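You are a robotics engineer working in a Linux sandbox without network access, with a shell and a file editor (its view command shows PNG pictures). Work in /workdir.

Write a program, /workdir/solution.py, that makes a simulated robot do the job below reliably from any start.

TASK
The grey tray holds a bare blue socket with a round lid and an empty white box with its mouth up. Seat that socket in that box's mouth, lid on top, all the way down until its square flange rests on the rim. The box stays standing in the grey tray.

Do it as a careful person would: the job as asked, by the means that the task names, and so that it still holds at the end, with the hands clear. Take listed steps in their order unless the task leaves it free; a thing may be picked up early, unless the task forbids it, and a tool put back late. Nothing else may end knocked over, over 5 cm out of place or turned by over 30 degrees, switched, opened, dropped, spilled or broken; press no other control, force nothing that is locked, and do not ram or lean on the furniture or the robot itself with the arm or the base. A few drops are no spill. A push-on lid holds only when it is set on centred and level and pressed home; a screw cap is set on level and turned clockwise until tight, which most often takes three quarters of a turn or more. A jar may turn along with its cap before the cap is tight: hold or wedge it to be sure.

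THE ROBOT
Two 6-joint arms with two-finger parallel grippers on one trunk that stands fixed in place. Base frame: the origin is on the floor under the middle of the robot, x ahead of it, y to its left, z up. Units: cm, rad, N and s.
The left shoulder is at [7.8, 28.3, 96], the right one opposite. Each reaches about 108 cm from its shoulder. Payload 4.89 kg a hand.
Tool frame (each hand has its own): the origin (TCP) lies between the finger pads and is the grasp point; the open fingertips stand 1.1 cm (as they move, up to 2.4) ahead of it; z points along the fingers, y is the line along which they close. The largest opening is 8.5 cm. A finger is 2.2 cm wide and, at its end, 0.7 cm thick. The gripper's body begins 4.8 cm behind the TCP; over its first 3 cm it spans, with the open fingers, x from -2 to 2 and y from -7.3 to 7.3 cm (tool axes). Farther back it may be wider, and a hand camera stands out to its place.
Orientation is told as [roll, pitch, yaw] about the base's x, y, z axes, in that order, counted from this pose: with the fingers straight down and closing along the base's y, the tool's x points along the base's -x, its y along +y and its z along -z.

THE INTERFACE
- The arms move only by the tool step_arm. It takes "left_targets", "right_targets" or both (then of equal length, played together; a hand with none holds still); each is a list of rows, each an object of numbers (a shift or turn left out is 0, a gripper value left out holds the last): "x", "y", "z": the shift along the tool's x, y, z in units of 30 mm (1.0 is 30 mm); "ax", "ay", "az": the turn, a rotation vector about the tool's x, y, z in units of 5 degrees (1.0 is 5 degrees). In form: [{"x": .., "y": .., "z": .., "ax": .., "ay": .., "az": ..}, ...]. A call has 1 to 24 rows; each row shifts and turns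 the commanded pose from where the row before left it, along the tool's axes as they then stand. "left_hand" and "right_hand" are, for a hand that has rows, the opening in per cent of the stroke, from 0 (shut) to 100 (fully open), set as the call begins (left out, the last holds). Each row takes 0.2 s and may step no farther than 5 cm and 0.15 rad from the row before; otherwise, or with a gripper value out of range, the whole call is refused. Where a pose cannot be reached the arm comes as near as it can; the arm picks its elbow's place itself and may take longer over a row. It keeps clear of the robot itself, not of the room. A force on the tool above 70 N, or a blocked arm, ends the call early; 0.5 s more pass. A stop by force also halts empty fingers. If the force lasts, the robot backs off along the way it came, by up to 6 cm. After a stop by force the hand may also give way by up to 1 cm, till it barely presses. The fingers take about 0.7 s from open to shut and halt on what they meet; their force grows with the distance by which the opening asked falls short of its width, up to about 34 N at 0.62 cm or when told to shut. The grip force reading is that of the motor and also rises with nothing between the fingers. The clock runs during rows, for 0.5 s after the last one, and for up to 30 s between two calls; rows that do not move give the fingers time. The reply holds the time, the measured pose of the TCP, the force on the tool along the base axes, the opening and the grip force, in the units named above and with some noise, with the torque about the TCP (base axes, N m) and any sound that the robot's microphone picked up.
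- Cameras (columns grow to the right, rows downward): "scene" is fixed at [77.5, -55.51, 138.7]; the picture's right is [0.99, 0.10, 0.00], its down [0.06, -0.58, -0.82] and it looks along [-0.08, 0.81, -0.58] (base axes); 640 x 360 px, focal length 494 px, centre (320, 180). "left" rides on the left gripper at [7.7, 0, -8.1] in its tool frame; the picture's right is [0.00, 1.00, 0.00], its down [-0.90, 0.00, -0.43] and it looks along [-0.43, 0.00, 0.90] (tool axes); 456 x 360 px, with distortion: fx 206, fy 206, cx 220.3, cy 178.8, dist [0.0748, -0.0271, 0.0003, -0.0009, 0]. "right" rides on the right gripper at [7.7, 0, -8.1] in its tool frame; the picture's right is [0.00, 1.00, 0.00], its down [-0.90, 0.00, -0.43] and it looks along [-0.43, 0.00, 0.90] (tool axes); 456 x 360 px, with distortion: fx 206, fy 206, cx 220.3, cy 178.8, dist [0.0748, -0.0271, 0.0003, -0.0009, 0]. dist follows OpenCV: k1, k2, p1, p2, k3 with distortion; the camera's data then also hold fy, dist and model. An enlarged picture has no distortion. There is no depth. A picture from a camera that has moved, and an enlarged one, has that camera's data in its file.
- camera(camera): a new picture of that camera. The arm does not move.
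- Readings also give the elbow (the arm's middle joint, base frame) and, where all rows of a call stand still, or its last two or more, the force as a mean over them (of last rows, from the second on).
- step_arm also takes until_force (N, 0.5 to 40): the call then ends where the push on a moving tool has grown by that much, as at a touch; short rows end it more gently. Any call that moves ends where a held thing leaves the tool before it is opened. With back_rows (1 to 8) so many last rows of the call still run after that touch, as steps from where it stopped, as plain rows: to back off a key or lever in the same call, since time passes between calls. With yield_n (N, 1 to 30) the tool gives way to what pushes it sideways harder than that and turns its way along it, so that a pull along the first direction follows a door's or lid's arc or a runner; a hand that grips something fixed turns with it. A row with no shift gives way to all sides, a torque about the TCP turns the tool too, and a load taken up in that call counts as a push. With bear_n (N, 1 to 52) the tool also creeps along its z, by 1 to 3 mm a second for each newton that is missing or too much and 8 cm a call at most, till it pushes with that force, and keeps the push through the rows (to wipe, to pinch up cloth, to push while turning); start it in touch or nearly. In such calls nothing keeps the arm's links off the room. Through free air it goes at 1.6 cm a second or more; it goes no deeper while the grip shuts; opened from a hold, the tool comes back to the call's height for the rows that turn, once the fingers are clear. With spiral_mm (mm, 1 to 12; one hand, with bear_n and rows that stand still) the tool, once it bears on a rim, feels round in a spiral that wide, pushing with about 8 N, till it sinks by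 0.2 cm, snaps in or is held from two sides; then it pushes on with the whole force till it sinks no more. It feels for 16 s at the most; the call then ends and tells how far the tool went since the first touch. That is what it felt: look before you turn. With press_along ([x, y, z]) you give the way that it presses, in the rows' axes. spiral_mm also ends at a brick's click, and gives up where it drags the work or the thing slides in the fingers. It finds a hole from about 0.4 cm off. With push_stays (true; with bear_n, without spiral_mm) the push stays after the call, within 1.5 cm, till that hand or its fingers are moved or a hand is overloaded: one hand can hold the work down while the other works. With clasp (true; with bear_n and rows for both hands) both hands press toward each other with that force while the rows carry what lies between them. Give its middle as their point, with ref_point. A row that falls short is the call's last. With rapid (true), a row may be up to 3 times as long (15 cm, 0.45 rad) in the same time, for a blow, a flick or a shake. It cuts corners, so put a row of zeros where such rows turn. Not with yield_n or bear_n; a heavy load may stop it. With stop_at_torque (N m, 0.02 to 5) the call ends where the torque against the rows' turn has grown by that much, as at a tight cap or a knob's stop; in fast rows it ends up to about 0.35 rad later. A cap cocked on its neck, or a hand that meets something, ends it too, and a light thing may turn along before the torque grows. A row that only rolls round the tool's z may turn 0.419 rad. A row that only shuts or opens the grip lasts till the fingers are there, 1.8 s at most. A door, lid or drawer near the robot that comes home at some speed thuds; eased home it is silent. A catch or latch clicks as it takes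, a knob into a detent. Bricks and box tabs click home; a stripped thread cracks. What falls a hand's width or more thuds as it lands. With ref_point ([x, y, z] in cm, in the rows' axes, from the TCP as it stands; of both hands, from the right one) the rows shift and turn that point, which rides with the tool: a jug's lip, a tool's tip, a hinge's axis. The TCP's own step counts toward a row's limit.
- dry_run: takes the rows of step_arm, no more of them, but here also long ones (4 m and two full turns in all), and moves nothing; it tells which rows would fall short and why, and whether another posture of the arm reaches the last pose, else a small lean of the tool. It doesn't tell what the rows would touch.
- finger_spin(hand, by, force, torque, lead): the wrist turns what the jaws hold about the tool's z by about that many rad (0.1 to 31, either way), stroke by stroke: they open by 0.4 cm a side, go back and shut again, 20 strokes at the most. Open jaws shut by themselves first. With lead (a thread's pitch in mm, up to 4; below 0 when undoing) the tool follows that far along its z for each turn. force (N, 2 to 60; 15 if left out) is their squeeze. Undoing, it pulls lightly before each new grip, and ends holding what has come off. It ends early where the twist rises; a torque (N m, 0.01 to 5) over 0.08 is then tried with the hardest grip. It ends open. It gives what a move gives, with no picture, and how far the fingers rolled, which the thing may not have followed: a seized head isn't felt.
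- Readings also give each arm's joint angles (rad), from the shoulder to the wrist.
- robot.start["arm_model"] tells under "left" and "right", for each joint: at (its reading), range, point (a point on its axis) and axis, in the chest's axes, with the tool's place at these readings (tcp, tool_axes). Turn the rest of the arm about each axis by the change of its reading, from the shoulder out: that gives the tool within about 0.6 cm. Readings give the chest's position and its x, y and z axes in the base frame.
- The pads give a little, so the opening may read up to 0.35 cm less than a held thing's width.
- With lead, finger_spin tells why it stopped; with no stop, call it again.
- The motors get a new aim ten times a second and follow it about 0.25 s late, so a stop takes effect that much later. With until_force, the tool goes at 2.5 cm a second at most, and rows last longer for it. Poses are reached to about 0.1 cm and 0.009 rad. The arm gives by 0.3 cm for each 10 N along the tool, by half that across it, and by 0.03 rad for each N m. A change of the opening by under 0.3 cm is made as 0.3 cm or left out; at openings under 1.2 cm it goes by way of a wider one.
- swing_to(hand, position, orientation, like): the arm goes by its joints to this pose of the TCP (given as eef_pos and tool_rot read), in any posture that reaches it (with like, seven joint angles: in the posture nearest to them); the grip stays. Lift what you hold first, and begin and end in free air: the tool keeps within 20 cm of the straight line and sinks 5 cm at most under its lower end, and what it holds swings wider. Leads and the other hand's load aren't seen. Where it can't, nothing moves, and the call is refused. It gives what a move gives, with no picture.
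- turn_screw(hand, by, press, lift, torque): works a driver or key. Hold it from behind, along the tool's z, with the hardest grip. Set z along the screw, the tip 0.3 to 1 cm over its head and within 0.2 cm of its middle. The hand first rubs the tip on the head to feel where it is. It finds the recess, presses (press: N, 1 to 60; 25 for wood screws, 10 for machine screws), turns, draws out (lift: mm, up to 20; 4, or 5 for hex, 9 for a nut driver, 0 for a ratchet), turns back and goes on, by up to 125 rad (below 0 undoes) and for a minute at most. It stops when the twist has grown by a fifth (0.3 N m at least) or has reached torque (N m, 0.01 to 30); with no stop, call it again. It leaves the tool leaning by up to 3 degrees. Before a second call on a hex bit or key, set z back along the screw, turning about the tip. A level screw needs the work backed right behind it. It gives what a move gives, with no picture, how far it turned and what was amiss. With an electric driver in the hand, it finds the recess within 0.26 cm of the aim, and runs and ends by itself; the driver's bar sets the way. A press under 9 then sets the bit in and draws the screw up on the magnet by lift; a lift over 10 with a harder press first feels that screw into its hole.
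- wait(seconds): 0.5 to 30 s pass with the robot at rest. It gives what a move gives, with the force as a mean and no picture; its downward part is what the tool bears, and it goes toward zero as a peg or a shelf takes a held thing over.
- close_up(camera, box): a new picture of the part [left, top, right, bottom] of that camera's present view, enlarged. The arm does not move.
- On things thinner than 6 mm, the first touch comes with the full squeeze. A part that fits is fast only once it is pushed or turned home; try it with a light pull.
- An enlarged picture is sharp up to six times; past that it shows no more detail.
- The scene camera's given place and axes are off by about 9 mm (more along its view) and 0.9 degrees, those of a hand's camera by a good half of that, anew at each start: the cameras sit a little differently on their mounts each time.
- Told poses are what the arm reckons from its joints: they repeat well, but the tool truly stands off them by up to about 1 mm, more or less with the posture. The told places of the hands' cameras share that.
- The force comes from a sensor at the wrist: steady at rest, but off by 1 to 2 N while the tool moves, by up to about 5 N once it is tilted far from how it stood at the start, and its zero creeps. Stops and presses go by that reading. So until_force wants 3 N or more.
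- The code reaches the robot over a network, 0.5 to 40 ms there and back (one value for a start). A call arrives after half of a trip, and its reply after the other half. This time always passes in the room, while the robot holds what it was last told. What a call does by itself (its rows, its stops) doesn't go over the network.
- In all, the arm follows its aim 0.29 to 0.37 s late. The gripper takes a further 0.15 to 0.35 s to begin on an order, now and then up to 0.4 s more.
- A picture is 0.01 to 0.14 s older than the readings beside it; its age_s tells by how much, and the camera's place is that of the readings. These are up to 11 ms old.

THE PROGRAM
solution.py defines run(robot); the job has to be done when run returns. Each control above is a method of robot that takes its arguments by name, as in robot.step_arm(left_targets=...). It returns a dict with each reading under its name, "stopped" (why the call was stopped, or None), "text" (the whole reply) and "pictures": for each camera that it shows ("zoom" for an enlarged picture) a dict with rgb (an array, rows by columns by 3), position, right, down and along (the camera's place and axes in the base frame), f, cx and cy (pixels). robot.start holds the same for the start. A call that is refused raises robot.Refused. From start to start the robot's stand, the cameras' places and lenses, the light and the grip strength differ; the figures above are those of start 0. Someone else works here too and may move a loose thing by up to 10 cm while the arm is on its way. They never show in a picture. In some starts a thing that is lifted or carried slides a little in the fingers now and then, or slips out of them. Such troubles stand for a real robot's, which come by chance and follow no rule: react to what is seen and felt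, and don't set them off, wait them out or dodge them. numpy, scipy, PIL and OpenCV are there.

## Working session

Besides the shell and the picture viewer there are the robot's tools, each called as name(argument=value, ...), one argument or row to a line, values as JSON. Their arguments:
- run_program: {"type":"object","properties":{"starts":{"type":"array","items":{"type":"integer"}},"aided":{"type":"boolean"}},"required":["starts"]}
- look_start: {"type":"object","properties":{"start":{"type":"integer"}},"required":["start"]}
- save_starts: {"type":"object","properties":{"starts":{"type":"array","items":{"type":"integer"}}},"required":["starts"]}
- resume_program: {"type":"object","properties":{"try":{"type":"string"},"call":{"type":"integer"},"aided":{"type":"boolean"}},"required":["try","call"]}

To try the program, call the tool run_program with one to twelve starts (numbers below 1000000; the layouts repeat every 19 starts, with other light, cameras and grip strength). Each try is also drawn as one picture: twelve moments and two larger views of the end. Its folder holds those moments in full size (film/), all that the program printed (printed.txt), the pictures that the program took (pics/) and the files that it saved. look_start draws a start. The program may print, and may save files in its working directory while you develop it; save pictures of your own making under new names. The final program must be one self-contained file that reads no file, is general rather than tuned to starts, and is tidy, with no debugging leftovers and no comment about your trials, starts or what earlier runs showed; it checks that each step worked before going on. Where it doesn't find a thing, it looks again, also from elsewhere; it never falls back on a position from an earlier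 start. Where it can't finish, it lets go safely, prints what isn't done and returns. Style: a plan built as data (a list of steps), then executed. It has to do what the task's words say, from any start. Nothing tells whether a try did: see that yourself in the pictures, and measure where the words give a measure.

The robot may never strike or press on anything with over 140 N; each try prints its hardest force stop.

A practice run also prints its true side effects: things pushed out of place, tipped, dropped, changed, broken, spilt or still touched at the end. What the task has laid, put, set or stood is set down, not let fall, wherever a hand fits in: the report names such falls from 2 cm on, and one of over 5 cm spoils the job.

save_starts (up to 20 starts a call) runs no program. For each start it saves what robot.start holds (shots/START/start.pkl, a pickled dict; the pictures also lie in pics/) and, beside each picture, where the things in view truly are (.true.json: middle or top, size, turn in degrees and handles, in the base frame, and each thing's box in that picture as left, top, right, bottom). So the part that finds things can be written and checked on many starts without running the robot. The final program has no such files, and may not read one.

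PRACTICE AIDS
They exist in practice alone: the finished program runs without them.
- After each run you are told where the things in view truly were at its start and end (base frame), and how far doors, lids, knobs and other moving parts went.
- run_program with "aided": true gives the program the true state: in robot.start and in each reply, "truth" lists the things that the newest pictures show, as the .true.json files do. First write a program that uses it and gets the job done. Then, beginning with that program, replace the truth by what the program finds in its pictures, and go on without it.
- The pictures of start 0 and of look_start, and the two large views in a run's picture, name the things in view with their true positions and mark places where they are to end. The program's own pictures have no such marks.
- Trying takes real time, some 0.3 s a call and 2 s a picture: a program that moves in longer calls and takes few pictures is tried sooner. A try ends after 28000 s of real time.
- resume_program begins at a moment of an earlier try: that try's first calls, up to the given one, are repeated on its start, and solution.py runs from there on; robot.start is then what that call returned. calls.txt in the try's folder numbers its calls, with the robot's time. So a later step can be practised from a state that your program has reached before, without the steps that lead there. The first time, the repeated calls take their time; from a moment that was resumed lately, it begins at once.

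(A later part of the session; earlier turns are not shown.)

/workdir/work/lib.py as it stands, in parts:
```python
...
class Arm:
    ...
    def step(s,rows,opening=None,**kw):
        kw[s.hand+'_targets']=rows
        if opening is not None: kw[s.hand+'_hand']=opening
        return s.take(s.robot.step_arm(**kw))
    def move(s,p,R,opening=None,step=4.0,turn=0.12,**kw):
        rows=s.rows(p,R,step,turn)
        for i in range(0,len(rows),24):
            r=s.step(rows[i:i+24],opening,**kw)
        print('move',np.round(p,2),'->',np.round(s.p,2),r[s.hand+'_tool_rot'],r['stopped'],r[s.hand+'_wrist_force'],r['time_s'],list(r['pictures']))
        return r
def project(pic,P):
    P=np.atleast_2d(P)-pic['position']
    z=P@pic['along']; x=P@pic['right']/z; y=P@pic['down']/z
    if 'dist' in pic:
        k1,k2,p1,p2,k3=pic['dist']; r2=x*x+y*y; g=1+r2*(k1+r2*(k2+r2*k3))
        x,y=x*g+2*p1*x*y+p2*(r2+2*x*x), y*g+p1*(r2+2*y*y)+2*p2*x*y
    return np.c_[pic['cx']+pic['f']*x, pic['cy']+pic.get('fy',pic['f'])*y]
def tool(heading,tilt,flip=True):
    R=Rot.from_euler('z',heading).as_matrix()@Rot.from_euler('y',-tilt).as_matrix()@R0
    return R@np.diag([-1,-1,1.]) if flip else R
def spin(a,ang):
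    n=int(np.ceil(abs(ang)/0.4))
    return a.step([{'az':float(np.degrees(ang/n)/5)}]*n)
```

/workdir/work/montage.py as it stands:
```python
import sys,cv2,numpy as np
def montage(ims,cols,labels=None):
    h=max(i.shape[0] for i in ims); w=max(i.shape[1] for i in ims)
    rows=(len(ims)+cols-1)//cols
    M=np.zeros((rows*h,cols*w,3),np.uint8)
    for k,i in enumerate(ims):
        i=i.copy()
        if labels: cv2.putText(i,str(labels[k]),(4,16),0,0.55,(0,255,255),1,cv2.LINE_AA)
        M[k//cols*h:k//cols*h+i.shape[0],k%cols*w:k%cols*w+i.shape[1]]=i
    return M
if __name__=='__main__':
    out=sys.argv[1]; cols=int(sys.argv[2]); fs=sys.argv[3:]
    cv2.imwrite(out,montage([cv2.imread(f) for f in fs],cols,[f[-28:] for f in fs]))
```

View /workdir/work/m1.png

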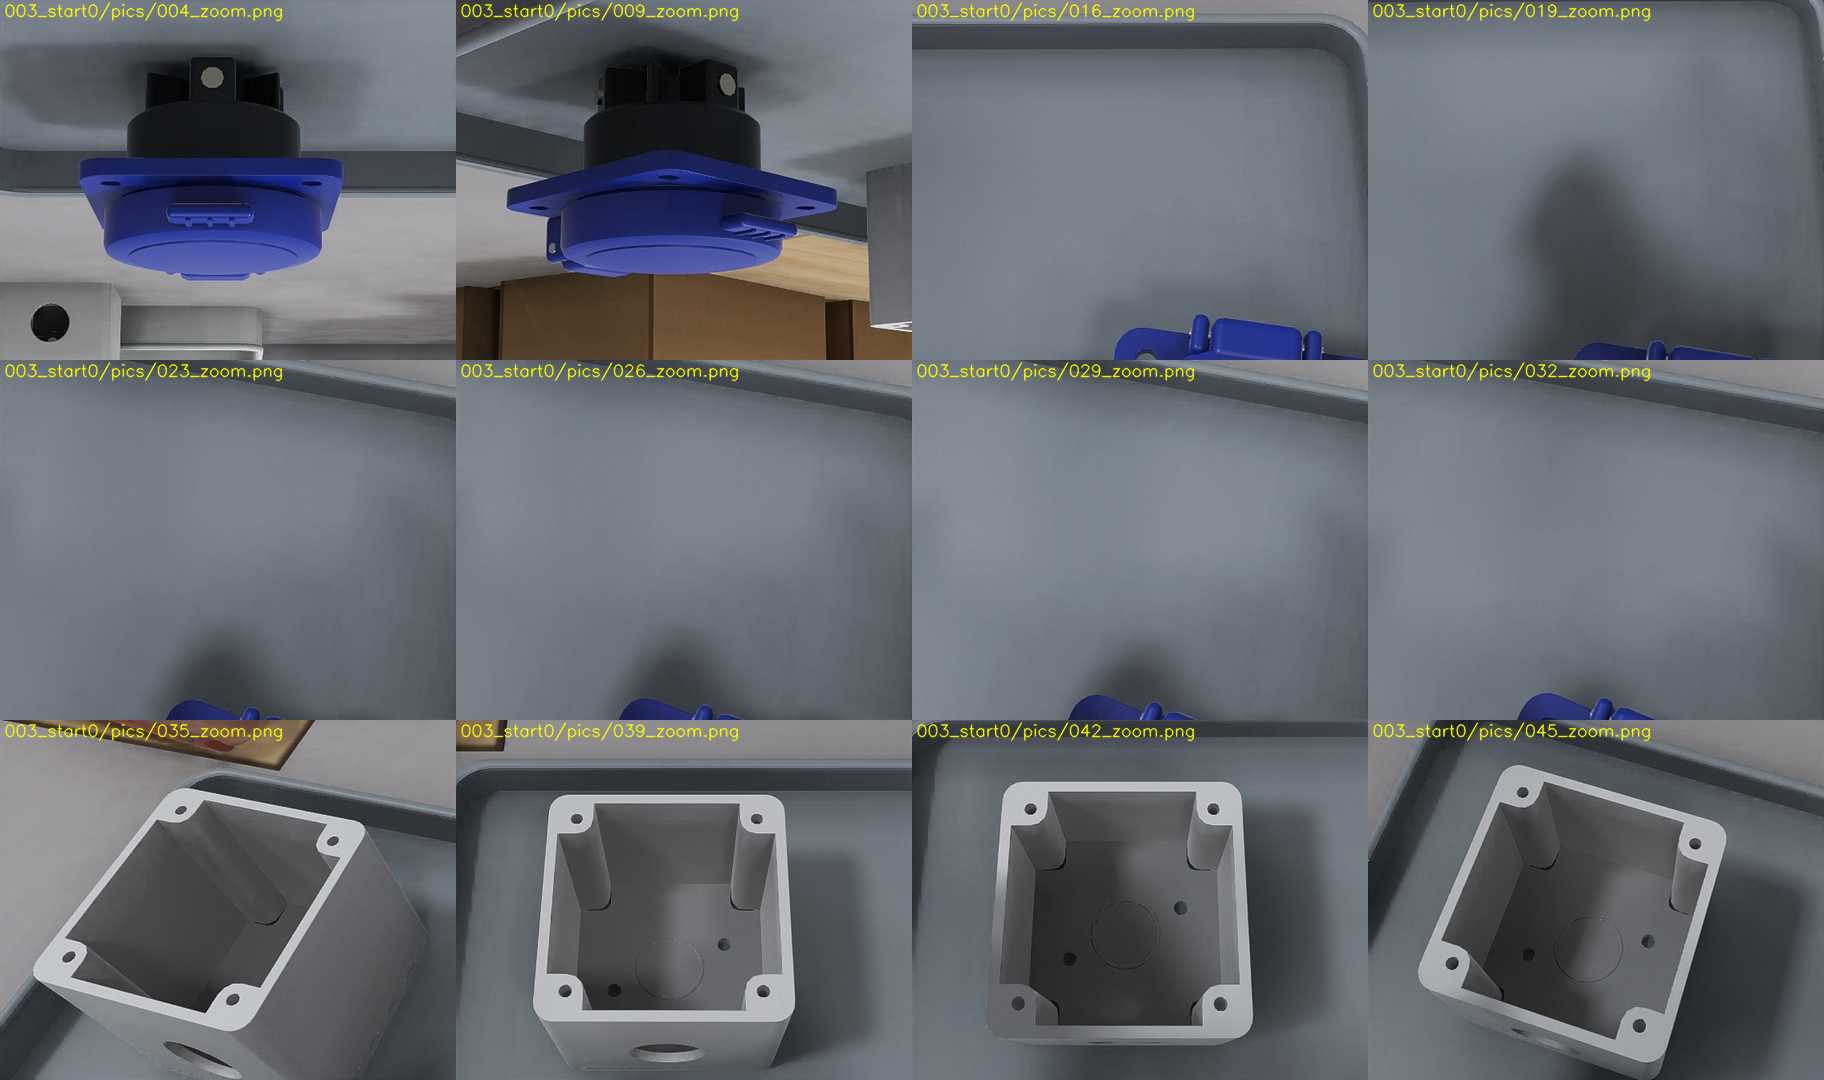

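View /workdir/work/m2.png

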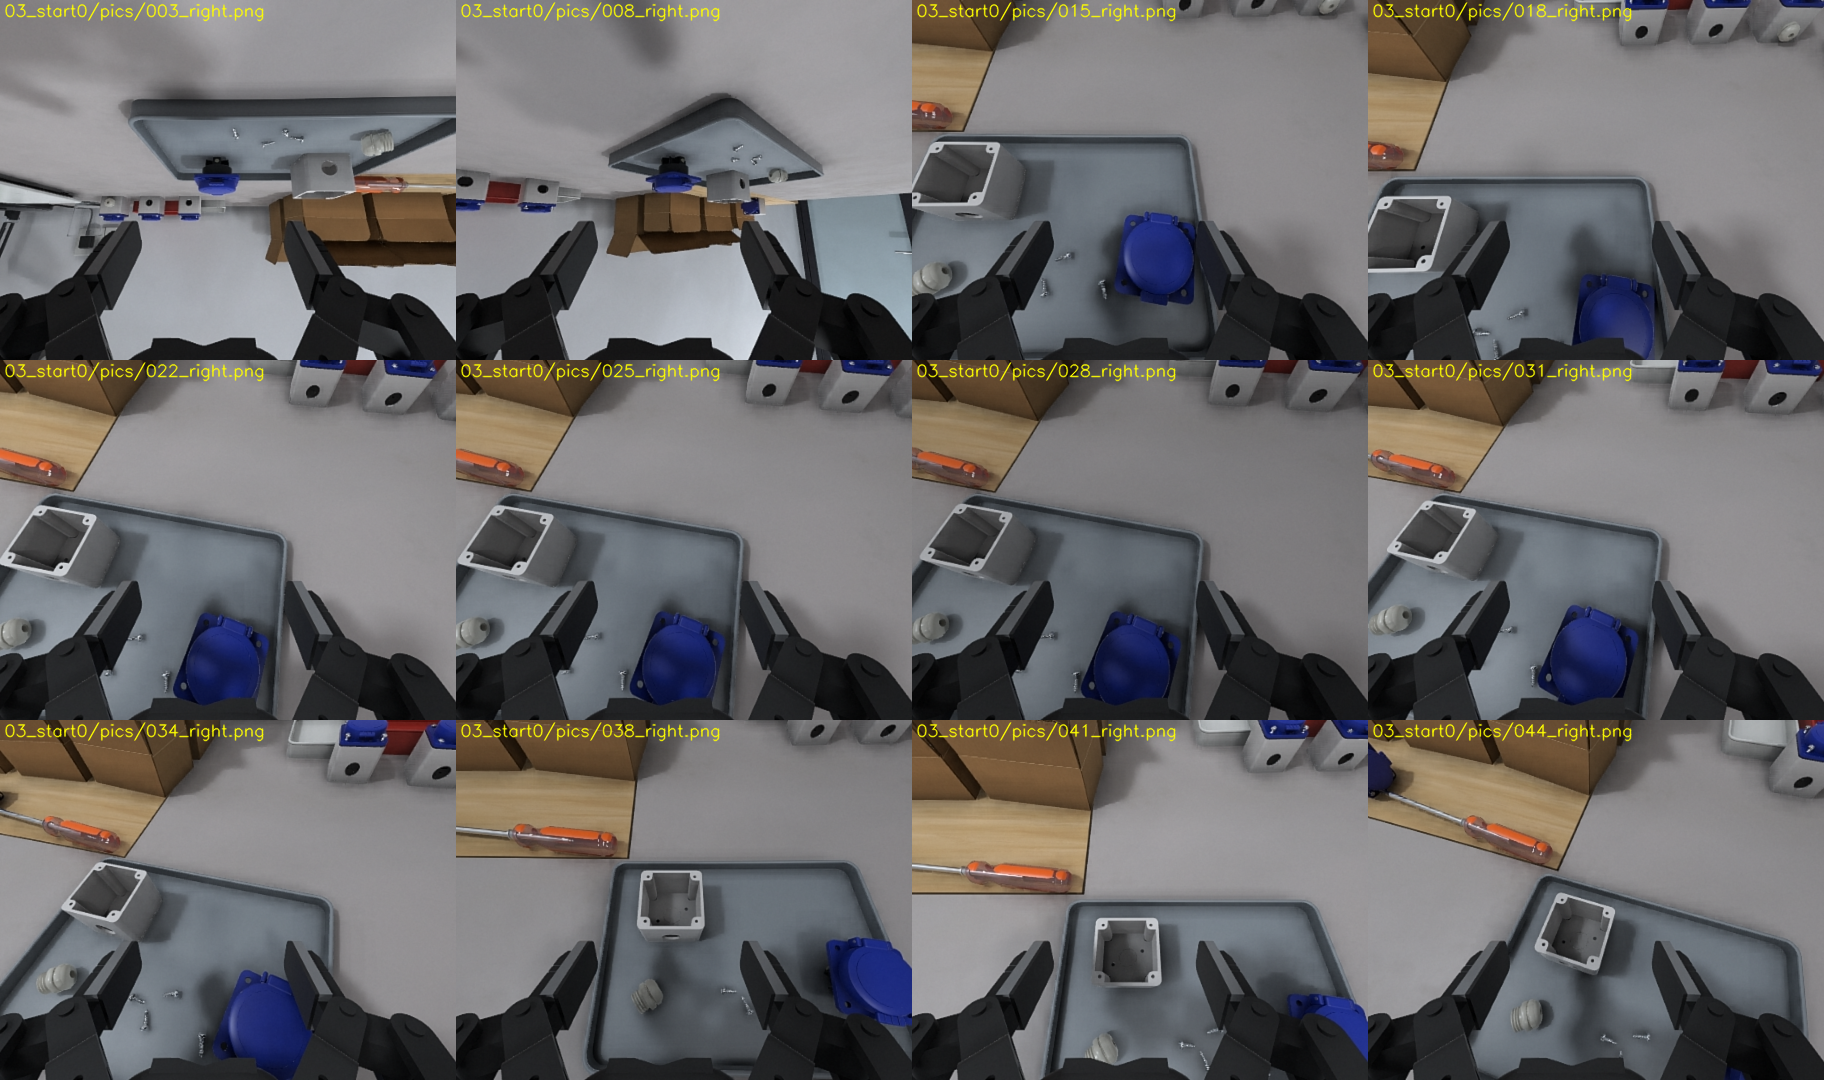

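```bash
cd /workdir; python3 - <<'E'
import cv2
ims=[cv2.resize(cv2.imread(f),None,fx=2,fy=2,interpolation=cv2.INTER_CUBIC) for f in ['runs/003_start0/pics/004_zoom.png','runs/003_start0/pics/009_zoom.png','runs/002_start0/pics/008_zoom.png','runs/002_start0/pics/021_zoom.png']]
import sys; sys.path.insert(0,'work')
from montage import montage
import numpy as np
ims=[(255*(i/255.)**0.7).astype(np.uint8) for i in ims]
cv2.imwrite('work/m1.png',montage(ims,2))
E
cat runs/003_start0/pics/004_zoom.json; echo; cat runs/003_start0/pics/009_zoom.json
```

```text
{"position": [69.82, -1.61, 86.94], "right": [0.0002, 1.0, 0.0003], "down": [0.2551, -0.0003, 0.9669], "along": [0.9669, -0.0001, -0.2551], "f": 1196.6, "cx": 232.3, "cy": 184.4, "age_s": 0.05}
{"position": [76.47, -18.16, 86.16], "right": [-0.7048, 0.7094, 0.0012], "down": [0.1534, 0.1507, 0.9766], "along": [0.6926, 0.6885, -0.2149], "f": 1217.2, "cx": 232.4, "cy": 193.3, "age_s": 0.035}
```

View /workdir/work/m1.png

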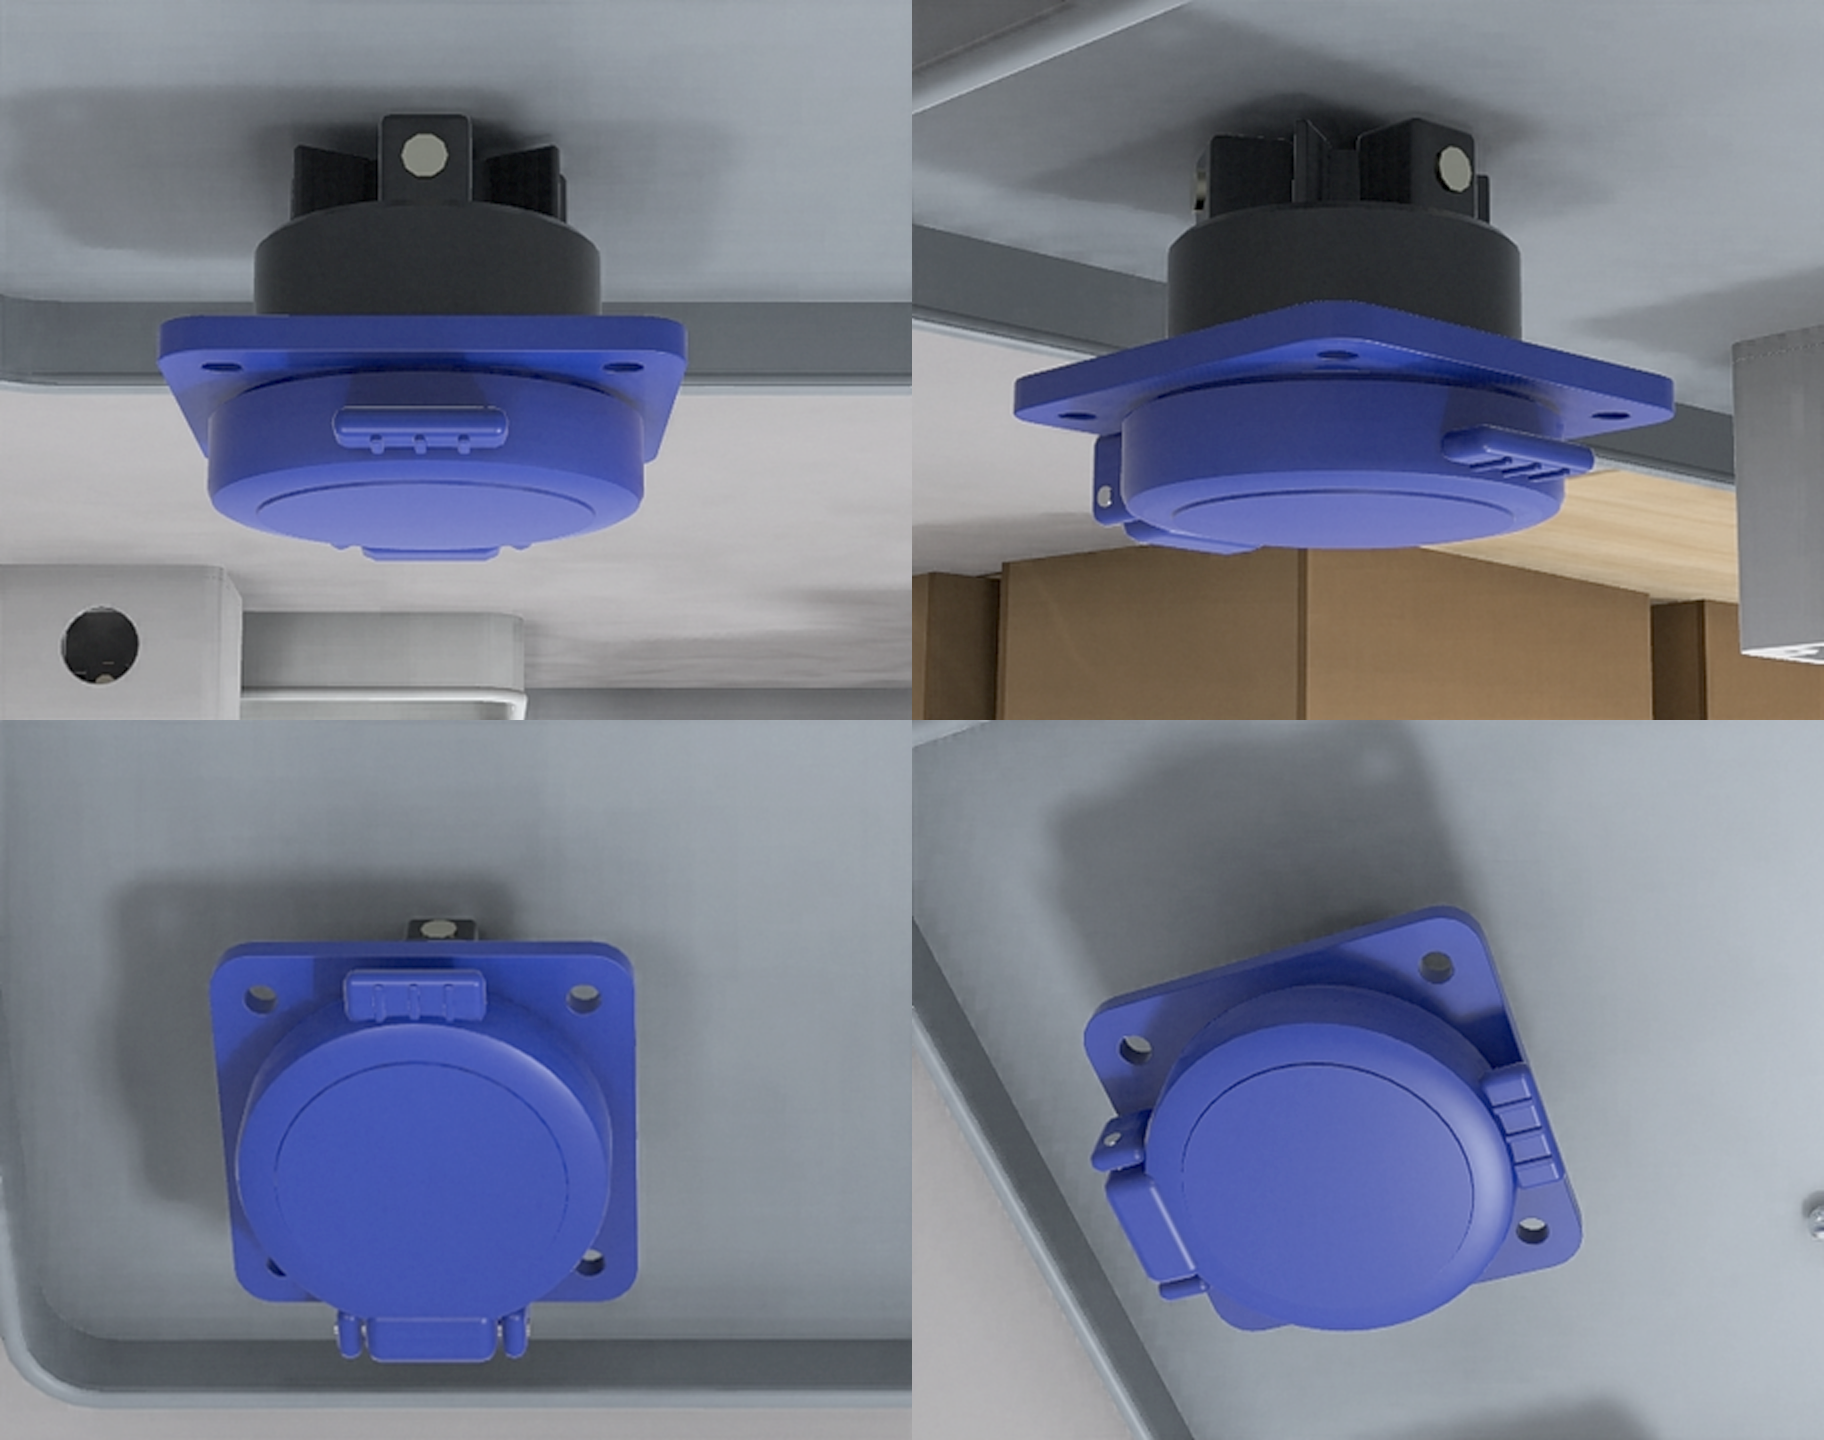

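```bash
cd /workdir; cat > work/aided.py <<'E'
MODE='flange'; DEEP=0.8
def run(robot):
    D=np.radians
    a=Arm(robot,'right'); log=[]
    def truth(r): return {t['name']:t for t in r['truth'][::-1]}
    def look(tag):
        r=robot.camera(camera='right'); T=truth(r); log.append((tag,r))
        s=T.get('lidded socket'); b=T.get('socket box mouth'); l=T.get('socket lid')
        print(tag,'t',r.get('time_s'),'S',s and (s['centre'],s['yaw'],s['tilt']),'B',b and (b['top'],b['yaw']),'lid',l and l['now'],'tcp',np.round(a.p,2),'w',a.r['right_grip_width'],a.r['right_grip_force'],a.r['right_wrist_force'])
        return s,b
    def zoom(P,half=3.8):
        pic=log[-1][1]['pictures']['right']
        c=project(pic,P)[0]; d=(P-pic['position'])@pic['along']; h=pic['f']*half/d
        log.append(('zoom',robot.close_up(camera='right',box=[int(max(0,c[0]-h*1.25)),int(max(0,c[1]-h)),int(min(456,c[0]+h*1.25)),int(min(360,c[1]+h))])))
    def frame(s):
        h=D(s['yaw']+90); return np.array(s['centre'])-0.1*np.array([np.cos(h),np.sin(h),0]),h
    T=truth(robot.start); s=T['lidded socket']; b=T['socket box mouth']
    th=D(48)
    a.move([68,-12,100],tool(0,D(30),False))
    spin(a,-2.6)
    S,h=frame(s)
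    a.move(S+[-8,0,10],tool(0,th))
    for attempt in range(3):
        for k in range(4):
            s,b2=look('pre'); b=b2 or b; S,h=frame(s)
            if s['tilt']>10: print('TOPPLED'); robot.camera(camera='scene'); return
            R=tool(h,th)
            corner=np.array([S[0],S[1],80.7-DEEP if MODE=='flange' else 81.1])+0.15*np.array([np.cos(h),np.sin(h),0])
            G=corner-R@np.array([-1.1,0,2.11 if MODE=='flange' else 2.21])
            a.move(G+[0,0,3.5],R,opening=80)
            s,_=look('hover'); zoom(S+[0,0,1])
            if np.linalg.norm(frame(s)[0]-S)>0.2: continue
            a.move(G,R,step=1.5)
            s,_=look('down')
            if np.linalg.norm(frame(s)[0]-S)<0.2: break
            a.move(G+[0,0,5],R)
        a.step([{}],opening=0)
        s,_=look('gripped'); zoom(S+[0,0,1])
        a.move(G+[0,0,5.2],R,step=1.5)
        s,b2=look('lifted'); b=b2 or b
        if s['centre'][2]<82:
            print('LOST'); a.step([{}],opening=100); continue
        for k in range(2):
            S,h=frame(s); B=np.array(b['top']); hb=D(b['yaw']+90)
            Rz=Rot.from_euler('z',hb-h).as_matrix()
            a.move(np.r_[B[:2],85.2]+Rz@(a.p-S),Rz@a.R,step=2)
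            s,b2=look('over'); b=b2 or b
            if s['centre'][2]<82: break
        if s['centre'][2]<82:
            print('LOST'); a.step([{}],opening=100); continue
        zoom(frame(s)[0]+[0,0,1])
        a.move(a.p-[0,0,4],a.R,step=0.4,until_force=4)
        look('touch'); 
        r=robot.camera(camera='scene'); pic=r['pictures']['scene']; c=project(pic,B+[0,0,2.5])[0]
        robot.close_up(camera='scene',box=[int(c[0]-53),int(c[1]-30),int(c[0]+53),int(c[1]+30)])
        a.step([{},{}],opening=75)
        look('open')
        a.move(a.p+[-2,0,6],a.R)
        look('end'); zoom(B+[0,0,3])
        break
    pickle.dump(log,open('log.pkl','wb'))
E
cat work/lib.py work/aided.py > solution.py
```

```text
(no output)
```

run_program(
  starts=[0,1,2],
  aided=true,
)

```text
start 0: the program ran to its end; ended at 22 s after 32 calls; force stops 0; side effects: none; picture: runs/004_start0/film.png
truly, at the start (base frame, cm): lidded socket middle [93.1, -1.6, 80.1], turned -90.0 degrees; socket box mouth top [93.0, 10.4, 80.1], turned -90.0 degrees
truly, at the end (base frame, cm): lidded socket middle [94.2, 13.3, 81.9], turned -96.0 degrees; socket box mouth top [94.0, 13.2, 80.1], turned -96.0 degrees; socket lid middle [94.0, 13.3, 83.6], turned to -0.0 degrees (shut 0.0, open 115.0); socket box middle [94.0, 13.2, 80.4], turned -96.0 degrees; cable gland middle [86.1, 12.2, 79.2], turned 125.0 degrees; grey parts tray middle [90.0, 4.4, 78.7], turned -90.0 degrees; cross-head screwdriver middle [102.0, 28.4, 79.2], turned -96.0 degrees; gasket carton front flap middle [112.8, 22.3, 85.8], turned to 8.0 degrees (shut -90.0, open 8.0); gasket carton right flap middle [116.5, 15.1, 85.5], turned to 0.0 degrees (shut -90.0, open 0.0); gasket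 carton middle [117.5, 21.6, 80.7], turned -98.0 degrees; gasket middle [119.3, 19.7, 80.4], turned -98.0 degrees; gasket carton left flap middle [118.3, 27.6, 85.4], turned to -15.0 degrees (shut -90.0, open 0.0); socket box carton front flap middle [119.9, 25.7, 90.8], turned to 58.5 degrees (shut -90.0, open 58.0); gasket carton back flap middle [121.7, 21.0, 85.8], turned to -1.6 degrees (shut -90.0, open 0.0); gland carton right flap middle [118.2, 31.0, 85.5], turned to -3.0 degrees (shut -90.0, open 0.0); socket lid middle [105.1, 41.2, 80.5], turned to -0.0 degrees (shut 0.0, open 115.0)
truly, parts that move: socket lid turns from 0 (shut) to 115 (open) degrees: -0 at the start, -0 to 0.4 on the way, -0 at the end; gasket carton right flap turns from -90 (shut) to 0 (open) degrees: 0 at the start, 0 to 0 on the way, 0 at the end; gasket carton front flap turns from -90 (shut) to 8 (open) degrees: 8 at the start, 8 to 8 on the way, 8 at the end; gasket carton back flap turns from -90 (shut) to 0 (open) degrees: -1.6 at the start, -1.6 to -1.6 on the way, -1.6 at the end; socket box carton front flap turns from -90 (shut) to 58 (open) degrees: 58.5 at the start, 58.5 to 58.5 on the way, 58.5 at the end; gasket carton left flap turns from -90 (shut) to 0 (open) degrees: -15 at the start, -15 to -15 on the way, -15 at the end; socket lid turns from 0 (shut) to 115 (open) degrees: -0 at the start, -0 to -0 on the way, -0 at the end; socket lid turns from 0 (shut) to 115 (open) degrees: -0 at the start, -0 to -0 on the way, -0 at the end
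 90.15] w 8.51 0.1 [0.4, -0.3, -0.3]
move [92.32 -1.6  85.63] -> [92.31 -1.59 85.66] [0.002, 0.841, -3.138] None [-0.2, -0.5, -0.4] 7.1 []
hover t None S ([93.1, 3.8, 80.1], -90.0, 0) B ([93.0, 10.4, 80.1], -90.0) lid -0.0 tcp [92.31 -1.59 85.66] w 6.8 0.0 [-0.2, -0.5, -0.4]
pre t None S ([93.1, 3.8, 80.1], -90.0, 0) B ([93.0, 10.4, 80.1], -90.0) lid -0.0 tcp [92.31 -1.59 85.66] w 6.8 0.0 [-0.2, -0.5, -0.4]
move [92.32  3.8  85.63] -> [92.39  3.83 85.63] [0.002, 0.843, -3.136] None [0.2, -0.7, -0.5] 8.3 []
hover t None S ([93.1, 3.8, 80.1], -90.0, 0) B ([93.0, 10.4, 80.1], -90.0) lid -0.0 tcp [92.39  3.83 85.63] w 6.8 0.1 [0.2, -0.7, -0.5]
move [92.32  3.8  82.13] -> [92.32  3.9  83.58] [-0.051, 0.854, 3.102] None [1.0, -0.8, 20.8] 9.7 []
down t None S ([93.1, 3.8, 80.1], -90.0, 0) B ([93.1, 10.5, 80.1], -91.0) lid -0.0 tcp [92.32  3.9  83.58] w 6.96 4.2 [1.0, -0.8, 20.8]
gripped t None S ([93.5, 3.8, 80.1], -93.0, 0) B ([93.8, 11.9, 80.1], -97.0) lid -0.0 tcp [92.25  3.85 83.36] w 4.39 34.2 [0.0, -1.2, 17.1]
move [92.32  3.8  87.33] -> [92.43  3.78 86.06] [0.01, 0.82, -3.136] None [0.4, -0.4, -0.7] 13.4 []
lifted t None S ([93.6, 3.7, 82.8], -93.0, 2) B ([93.8, 11.9, 80.1], -97.0) lid 0.4 tcp [92.43  3.78 86.06] w 4.39 33.0 [0.4, -0.4, -0.7]
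move [92.74 12.05 88.46] -> [92.71 12.06 88.45] [0.012, 0.822, 3.08] None [0.4, -0.6, -0.7] 15.1 []
over t None S ([93.8, 11.9, 85.1], -97.0, 2) B ([94.0, 13.2, 80.1], -96.0) lid 0.4 tcp [92.71 12.06 88.45] w 4.39 33.6 [0.4, -0.6, -0.7]
move [93.01 13.33 88.55] -> [92.94 13.36 88.62] [0.01, 0.824, 3.098] None [0.3, -0.3, -0.7] 16.1 []
over t None S ([94.1, 13.2, 85.3], -96.0, 1) B ([94.0, 13.2, 80.1], -96.0) lid 0.4 tcp [92.94 13.36 88.62] w 4.39 33.7 [0.3, -0.3, -0.7]
move [92.94 13.36 84.62] -> [93.05 13.37 85.23] [0.01, 0.824, 3.098] stopped in row 10 (right hand): the force on the tool changed by as much as was asked; the commanded pose now lies on the row's line, as far along as the tool got [0.0, -0.7, 1.2] 18.9 []
touch t None S ([94.2, 13.3, 82.0], -96.0, 1) B ([94.0, 13.2, 80.1], -96.0) lid 0.1 tcp [93.05 13.37 85.23] w 4.39 33.6 [0.0, -0.7, 1.2]
open t None S ([94.2, 13.3, 81.9], -96.0, 0) B ([94.0, 13.2, 80.1], -96.0) lid -0.0 tcp [93.05 13.37 85.23] w 6.4 0.1 [0.2, -0.6, -0.3]
move [91.05 13.37 91.23] -> [91.   13.27 91.21] [0.01, 0.824, 3.1] None [1.0, -0.1, -1.0] 21.7 []
end t None S ([94.2, 13.3, 81.9], -96.0, 0) B ([94.0, 13.2, 80.1], -96.0) lid -0.0 tcp [91.   13.27 91.21] w 6.4 0.0 [1.0, -0.1, -1.0]

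start 1: the program ran to its end; ended at 21 s after 28 calls; force stops 0; side effects: none; picture: runs/004_start1/film.png
truly, at the start (base frame, cm): lidded socket middle [98.1, -11.6, 80.1], turned -90.0 degrees; socket box mouth top [98.0, 0.4, 80.1], turned -90.0 degrees; socket lid middle [97.9, -11.6, 81.8], turned to -0.0 degrees (shut 0.0, open 115.0)
truly, at the end (base frame, cm): lidded socket middle [98.1, 0.4, 81.9], turned -90.0 degrees; socket box mouth top [98.0, 0.4, 80.1], turned -90.0 degrees; socket lid middle [97.9, 0.4, 83.6], turned to -0.0 degrees (shut 0.0, open 115.0); socket box middle [98.0, 0.4, 80.4], turned -90.0 degrees; cable gland middle [91.1, 2.2, 79.2], turned 125.0 degrees; screw middle [91.5, -4.4, 78.5], turned 158.0 degrees; grey parts tray middle [95.0, -5.6, 78.7], turned -90.0 degrees; screw middle [90.5, -5.6, 78.5], turned -87.0 degrees; cross-head screwdriver middle [107.0, 18.4, 79.2], turned -96.0 degrees; gasket carton front flap middle [117.8, 12.3, 85.8], turned to 8.0 degrees (shut -90.0, open 8.0); gasket carton right flap middle [121.5, 5.1, 85.5], turned to 0.0 degrees (shut -90.0, open 0.0); gasket carton middle [122.5, 11.6, 80.7], turned -98.0 degrees; gasket carton left flap middle [123.3, 17.6, 85.4], turned to -15.0 degrees (shut -90.0, open 0.0); gasket carton back flap middle [126.7, 11.0, 85.8], turned to -1.6 degrees (shut -90.0, open 0.0); gland carton right flap middle [123.2, 21.0, 85.5], turned to -3.0 degrees (shut -90.0, open 0.0); socket lid middle [110.1, 31.2, 80.5], turned to -0.0 degrees (shut 0.0, open 115.0)
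truly, parts that move: socket lid turns from 0 (shut) to 115 (open) degrees: -0 at the start, -0 to -0 on the way, -0 at the end; socket lid turns from 0 (shut) to 115 (open) degrees: -0 at the start, -0 to -0 on the way, -0 at the end; socket lid turns from 0 (shut) to 115 (open) degrees: -0 at the start, -0 to -0 on the way, -0 at the end; gasket carton right flap turns from -90 (shut) to 0 (open) degrees: 0 at the start, 0 to 0 on the way, 0 at the end; gasket carton front flap turns from -90 (shut) to 8 (open) degrees: 8 at the start, 8 to 8 on the way, 8 at the end; socket lid turns from 0 (shut) to 115 (open) degrees: -0 at the start, -0 to -0 on the way, -0 at the end; socket lid turns from 0 (shut) to 115 (open) degrees: -0 at the start, -0 to -0 on the way, -0 at the end; socket lid turns from 0 (shut) to 115 (open) degrees: -0 at the start, -0 to -0 on the way, -0 at the end
move [ 68 -12 100] -> [ 67.96 -11.96  99.98] [0.004, -0.518, -0.005] None [-0.8, 0.5, -1.6] 1.7 []
move [ 90.  -11.6  90.1] -> [ 89.92 -11.56  90.15] [0.005, 0.834, 3.141] None [-1.9, 0.4, -2.4] 5.8 []
pre t None S ([98.1, -11.6, 80.1], -90.0, 0) B ([98.0, 0.4, 80.1], -90.0) lid -0.0 tcp [ 89.92 -11.56  90.15] w 8.51 0.1 [-1.9, 0.4, -2.4]
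move [ 97.32 -11.6   85.63] -> [ 97.39 -11.58  85.63] [-0.005, 0.841, 3.142] None [-0.9, 0.5, -2.1] 7.2 []
hover t None S ([98.1, -11.6, 80.1], -90.0, 0) B ([98.0, 0.4, 80.1], -90.0) lid -0.0 tcp [ 97.39 -11.58  85.63] w 6.84 0.1 [-0.9, 0.5, -2.1]
move [ 97.32 -11.6   82.13] -> [ 97.34 -11.64  82.17] [-0.004, 0.845, 3.142] None [-1.9, 1.3, -2.9] 8.6 []
down t None S ([98.1, -11.6, 80.1], -90.0, 0) B ([98.0, 0.4, 80.1], -90.0) lid -0.0 tcp [ 97.34 -11.64  82.17] w 6.84 0.1 [-1.9, 1.3, -2.9]
gripped t None S ([98.1, -11.5, 80.1], -89.0, 0) B ([98.0, 0.4, 80.1], -90.0) lid -0.0 tcp [ 97.33 -11.62  82.17] w 5.0 29.5 [-1.5, 1.2, -2.7]
move [ 97.32 -11.6   87.33] -> [ 97.35 -11.53  87.33] [0.009, 0.836, 3.141] None [-1.3, 0.7, -3.5] 12.3 []
lifted t None S ([98.1, -11.5, 85.3], -90.0, 1) B ([98.0, 0.4, 80.1], -90.0) lid -0.0 tcp [ 97.35 -11.53  87.33] w 5.0 29.4 [-1.3, 0.7, -3.5]
move [97.35  0.37 87.23] -> [97.27  0.36 87.27] [0.007, 0.834, 3.14] None [-2.0, 0.8, -2.8] 14.2 []
over t None S ([98.0, 0.4, 85.2], -90.0, 1) B ([98.0, 0.4, 80.1], -90.0) lid -0.0 tcp [97.27  0.36 87.27] w 5.0 29.8 [-2.0, 0.8, -2.8]
move [97.37  0.36 87.27] -> [97.4   0.32 87.29] [0.007, 0.834, 3.141] None [-1.9, 0.8, -2.7] 15.1 []
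over t None S ([98.1, 0.4, 85.2], -90.0, 1) B ([98.0, 0.4, 80.1], -90.0) lid -0.0 tcp [97.4   0.32 87.29] w 5.0 29.7 [-1.9, 0.8, -2.7]
move [97.4   0.32 83.29] -> [97.43  0.34 84.6 ] [0.007, 0.834, 3.14] stopped in row 9 (right hand): the force on the tool changed by as much as was asked; the commanded pose now lies on the row's line, as far along as the tool got [-1.5, 1.8, -2.5] 17.5 []
touch t None S ([98.1, 0.4, 82.6], -90.0, 1) B ([98.0, 0.4, 80.1], -90.0) lid -0.0 tcp [97.43  0.34 84.6 ] w 5.0 29.8 [-1.5, 1.8, -2.5]
open t None S ([98.1, 0.4, 81.9], -90.0, 0) B ([98.0, 0.4, 80.1], -90.0) lid -0.0 tcp [97.43  0.34 84.61] w 6.4 0.0 [-1.5, 1.4, -2.0]
move [95.43  0.34 90.61] -> [95.33  0.28 90.56] [0.007, 0.833, 3.141] None [-1.0, 0.9, -2.9] 20.5 []
end t None S ([98.1, 0.4, 81.9], -90.0, 0) B ([98.0, 0.4, 80.1], -90.0) lid -0.0 tcp [95.33  0.28 90.56] w 6.4 0.0 [-1.0, 0.9, -2.9]

start 2: the program ran to its end; ended at 22 s after 28 calls; force stops 0; side effects: none; picture: runs/004_start2/film.png
truly, at the start (base frame, cm): lidded socket middle [98.1, -6.6, 80.1], turned -90.0 degrees; socket box mouth top [98.0, 5.4, 80.1], turned -90.0 degrees
truly, at the end (base frame, cm): lidded socket middle [98.1, 5.4, 81.9], turned -90.0 degrees; socket box mouth top [98.0, 5.4, 80.1], turned -90.0 degrees; socket lid middle [97.9, 5.4, 83.6], turned to -0.0 degrees (shut 0.0, open 115.0); socket box middle [98.0, 5.4, 80.4], turned -90.0 degrees; cable gland middle [91.1, 7.2, 79.2], turned 125.0 degrees; screw middle [91.5, 0.6, 78.5], turned 158.0 degrees; grey parts tray middle [95.0, -0.6, 78.7], turned -90.0 degrees; screw middle [90.5, -0.6, 78.5], turned -87.0 degrees; cross-head screwdriver middle [107.0, 23.4, 79.2], turned -96.0 degrees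; gasket carton front flap middle [117.8, 17.3, 85.8], turned to 8.0 degrees (shut -90.0, open 8.0); gasket carton right flap middle [121.5, 10.1, 85.5], turned to 0.0 degrees (shut -90.0, open 0.0); gasket carton middle [122.5, 16.6, 80.7], turned -98.0 degrees; gasket middle [124.3, 14.7, 80.4], turned -98.0 degrees; gasket carton left flap middle [123.3, 22.6, 85.4], turned to -15.0 degrees (shut -90.0, open 0.0); gasket carton back flap middle [126.7, 16.0, 85.8], turned to -1.6 degrees (shut -90.0, open 0.0); screw middle [124.6, -12.1, 82.6], turned -90.0 degrees
truly, parts that move: socket lid turns from 0 (shut) to 115 (open) degrees: -0 at the start, -0 to -0 on the way, -0 at the end; socket lid turns from 0 (shut) to 115 (open) degrees: -0 at the start, -0 to -0 on the way, -0 at the end; gasket carton front flap turns from -90 (shut) to 8 (open) degrees: 8 at the start, 8 to 8 on the way, 8 at the end; socket lid turns from 0 (shut) to 115 (open) degrees: -0 at the start, -0 to -0 on the way, -0 at the end; socket lid turns from 0 (shut) to 115 (open) degrees: -0 at the start, -0 to -0 on the way, -0 at the end; gasket carton back flap turns from -90 (shut) to 0 (open) degrees: -1.6 at the start, -1.6 to -1.6 on the way, -1.6 at the end; gasket carton right flap turns from -90 (shut) to 0 (open) degrees: 0 at the start, 0 to 0 on the way, 0 at the end; socket lid turns from 0 (shut) to 115 (open) degrees: -0 at the start, -0 to -0 on the way, -0 at the end
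move [ 68 -12 100] -> [ 68.   -12.05 100.  ] [0.002, -0.519, -0.005] None [1.1, 0.6, 2.5] 1.8 []
move [90.  -6.6 90.1] -> [89.99 -6.6  90.1 ] [0.003, 0.838, -3.14] None [3.1, 0.9, 4.2] 6.0 []
pre t None S ([98.1, -6.6, 80.1], -90.0, 0) B ([98.0, 5.4, 80.1], -90.0) lid -0.0 tcp [89.99 -6.6  90.1 ] w 8.53 0.1 [3.1, 0.9, 4.2]
move [97.32 -6.6  85.63] -> [97.34 -6.56 85.65] [0.003, 0.838, -3.14] None [2.5, 1.4, 3.2] 7.3 []
hover t None S ([98.1, -6.6, 80.1], -90.0, 0) B ([98.0, 5.4, 80.1], -90.0) lid -0.0 tcp [97.34 -6.56 85.65] w 6.8 0.1 [2.5, 1.4, 3.2]
move [97.32 -6.6  82.13] -> [97.33 -6.58 82.2 ] [0.002, 0.84, -3.14] None [3.2, 0.0, 4.0] 8.8 []
down t None S ([98.1, -6.6, 80.1], -90.0, 0) B ([98.0, 5.4, 80.1], -90.0) lid -0.0 tcp [97.33 -6.58 82.2 ] w 6.8 0.1 [3.2, 0.0, 4.0]
gripped t None S ([98.1, -6.6, 80.2], -90.0, 0) B ([98.0, 5.4, 80.1], -90.0) lid -0.0 tcp [97.32 -6.57 82.19] w 5.0 30.2 [3.2, 0.2, 4.0]
move [97.32 -6.6  87.33] -> [97.34 -6.68 87.29] [0.002, 0.84, -3.14] None [2.8, 1.0, 3.3] 12.6 []
lifted t None S ([98.1, -6.7, 85.0], -90.0, 5) B ([98.0, 5.4, 80.1], -90.0) lid -0.0 tcp [97.34 -6.68 87.29] w 5.0 29.9 [2.8, 1.0, 3.3]
move [97.34  5.42 87.49] -> [97.28  5.46 87.58] [0.002, 0.84, -3.14] None [3.1, 0.4, 2.9] 14.8 []
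over t None S ([98.1, 5.5, 85.3], -90.0, 5) B ([98.0, 5.4, 80.1], -90.0) lid -0.0 tcp [97.28  5.46 87.58] w 5.0 29.7 [3.1, 0.4, 2.9]
move [97.28  5.36 87.48] -> [97.28  5.38 87.44] [0.002, 0.84, -3.14] None [2.8, 1.1, 2.9] 15.7 []
over t None S ([98.1, 5.4, 85.1], -90.0, 5) B ([98.0, 5.4, 80.1], -90.0) lid -0.0 tcp [97.28  5.38 87.44] w 5.0 30.1 [2.8, 1.1, 2.9]
move [97.28  5.38 83.44] -> [97.3   5.39 84.64] [0.002, 0.84, -3.14] stopped in row 10 (right hand): the force on the tool changed by as much as was asked; the commanded pose now lies on the row's line, as far along as the tool got [2.7, 1.1, 3.4] 18.4 []
touch t None S ([98.1, 5.4, 82.3], -90.0, 5) B ([98.0, 5.4, 80.1], -90.0) lid -0.0 tcp [97.3   5.39 84.64] w 5.0 29.9 [2.7, 1.1, 3.4]
open t None S ([98.1, 5.4, 81.9], -90.0, 0) B ([98.0, 5.4, 80.1], -90.0) lid -0.0 tcp [97.3   5.39 84.64] w 6.4 0.0 [2.8, 1.0, 3.7]
move [95.3   5.39 90.64] -> [95.3   5.35 90.61] [-0.002, 0.838, -3.142] None [2.7, 1.3, 3.4] 21.4 []
end t None S ([98.1, 5.4, 81.9], -90.0, 0) B ([98.0, 5.4, 80.1], -90.0) lid -0.0 tcp [95.3   5.35 90.61] w 6.4 0.1 [2.7, 1.3, 3.4]
```

```bash
cd /workdir; cat > work/aided.py <<'E'
import builtins
LOG=open('trace.txt','w')
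def print(*a): builtins.print(*a,file=LOG,flush=True)
def run(robot):
    D=np.radians
    a=Arm(robot,'right'); log=[]
    def truth(r): return {t['name']:t for t in r['truth'][::-1]}
    def look(tag):
        r=robot.camera(camera='right'); T=truth(r); log.append((tag,r))
        s=T.get('lidded socket'); b=T.get('socket box mouth'); l=T.get('socket lid')
        print('#',tag,'t',a.r['time_s'],'S',s and (s['centre'],s['yaw'],s['tilt']),'B',b and (b['top'],b['yaw']),'lid',l and l['now'],'tcp',np.round(a.p,2),'w',a.r['right_grip_width'],a.r['right_grip_force'])
        return s,b
    def zoom(P,half=3.8):
        pic=[r for t,r in log if t!='zoom'][-1]['pictures']['right']
        c=project(pic,P)[0]; d=(P-pic['position'])@pic['along']; h=pic['f']*half/d
        try: log.append(('zoom',robot.close_up(camera='right',box=[int(max(0,c[0]-h*1.25)),int(max(0,c[1]-h)),int(min(456,c[0]+h*1.25)),int(min(360,c[1]+h))])))
        except robot.Refused: pass
    def frame(s):
        h=D(s['yaw']+90); return np.array(s['centre'])-0.1*np.array([np.cos(h),np.sin(h),0]),h
    T=truth(robot.start); s=T['lidded socket']; b=T['socket box mouth']
    th=D(48)
    a.move([68,-12,100],tool(0,D(30),False))
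    spin(a,-2.6)
    S,h=frame(s)
    a.move(S+[-8,0,10],tool(0,th))
    try:
      for attempt in range(3):
        for k in range(4):
            s,b2=look('pre'); b=b2 or b; S,h=frame(s); zoom(S+[0,0,1]); zoom(np.array(b['top'])+[0,0,2.4])
            if s['tilt']>10: builtins.print('TOPPLED'); return
            h=min(h,D(5))
            R=tool(h,th)
            corner=np.array([S[0],S[1],81.12])
            G=corner-R@np.array([-1.1,0,2.21])
            a.move(G+[0,0,2.5],R,opening=64)
            s,_=look('hover')
            if np.linalg.norm(frame(s)[0]-S)>0.2: continue
            zoom(S+[0,0,1])
            a.move(G,R,step=1.5)
            break
        a.step([{}],opening=0)
        s,_=look('gripped')
        a.move(G+[0,0,4.9],R,step=1.5)
        s,b2=look('lifted'); b=b2 or b
        def lost():
            if s is None or s['centre'][2]<83.5:
                builtins.print('LOST',s); a.step([{}],opening=100); a.move(a.p+[-4,0,3],a.R); return True
        if lost(): continue
        zoom(frame(s)[0]+[0,0,1])
        for k in range(2):
            S,h=frame(s); B=np.array(b['top']); hb=D(b['yaw']+90)
            Rz=Rot.from_euler('z',hb-h).as_matrix()
            a.move(np.r_[B[:2],84.9]+Rz@(a.p-S),Rz@a.R,step=2)
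            s,b2=look('over'); b=b2 or b
            if s is None or s['centre'][2]<83.5: break
        if lost(): continue
        a.move(a.p-[0,0,4],a.R,step=0.4,until_force=4)
        look('touch'); 
        a.step([{},{}],opening=64)
        a.move(a.p+[-5,0,4],a.R)
        look('end'); zoom(B+[0,0,2],5)
        break
    finally:
      pickle.dump(log,open('log.pkl','wb'))
      a.move(a.p+[-5,0,8],a.R); a.move([55,-20,100],tool(0,D(0)));robot.camera(camera='right')
E
cat work/lib.py work/aided.py > solution.py
```

```text
(no output)
```

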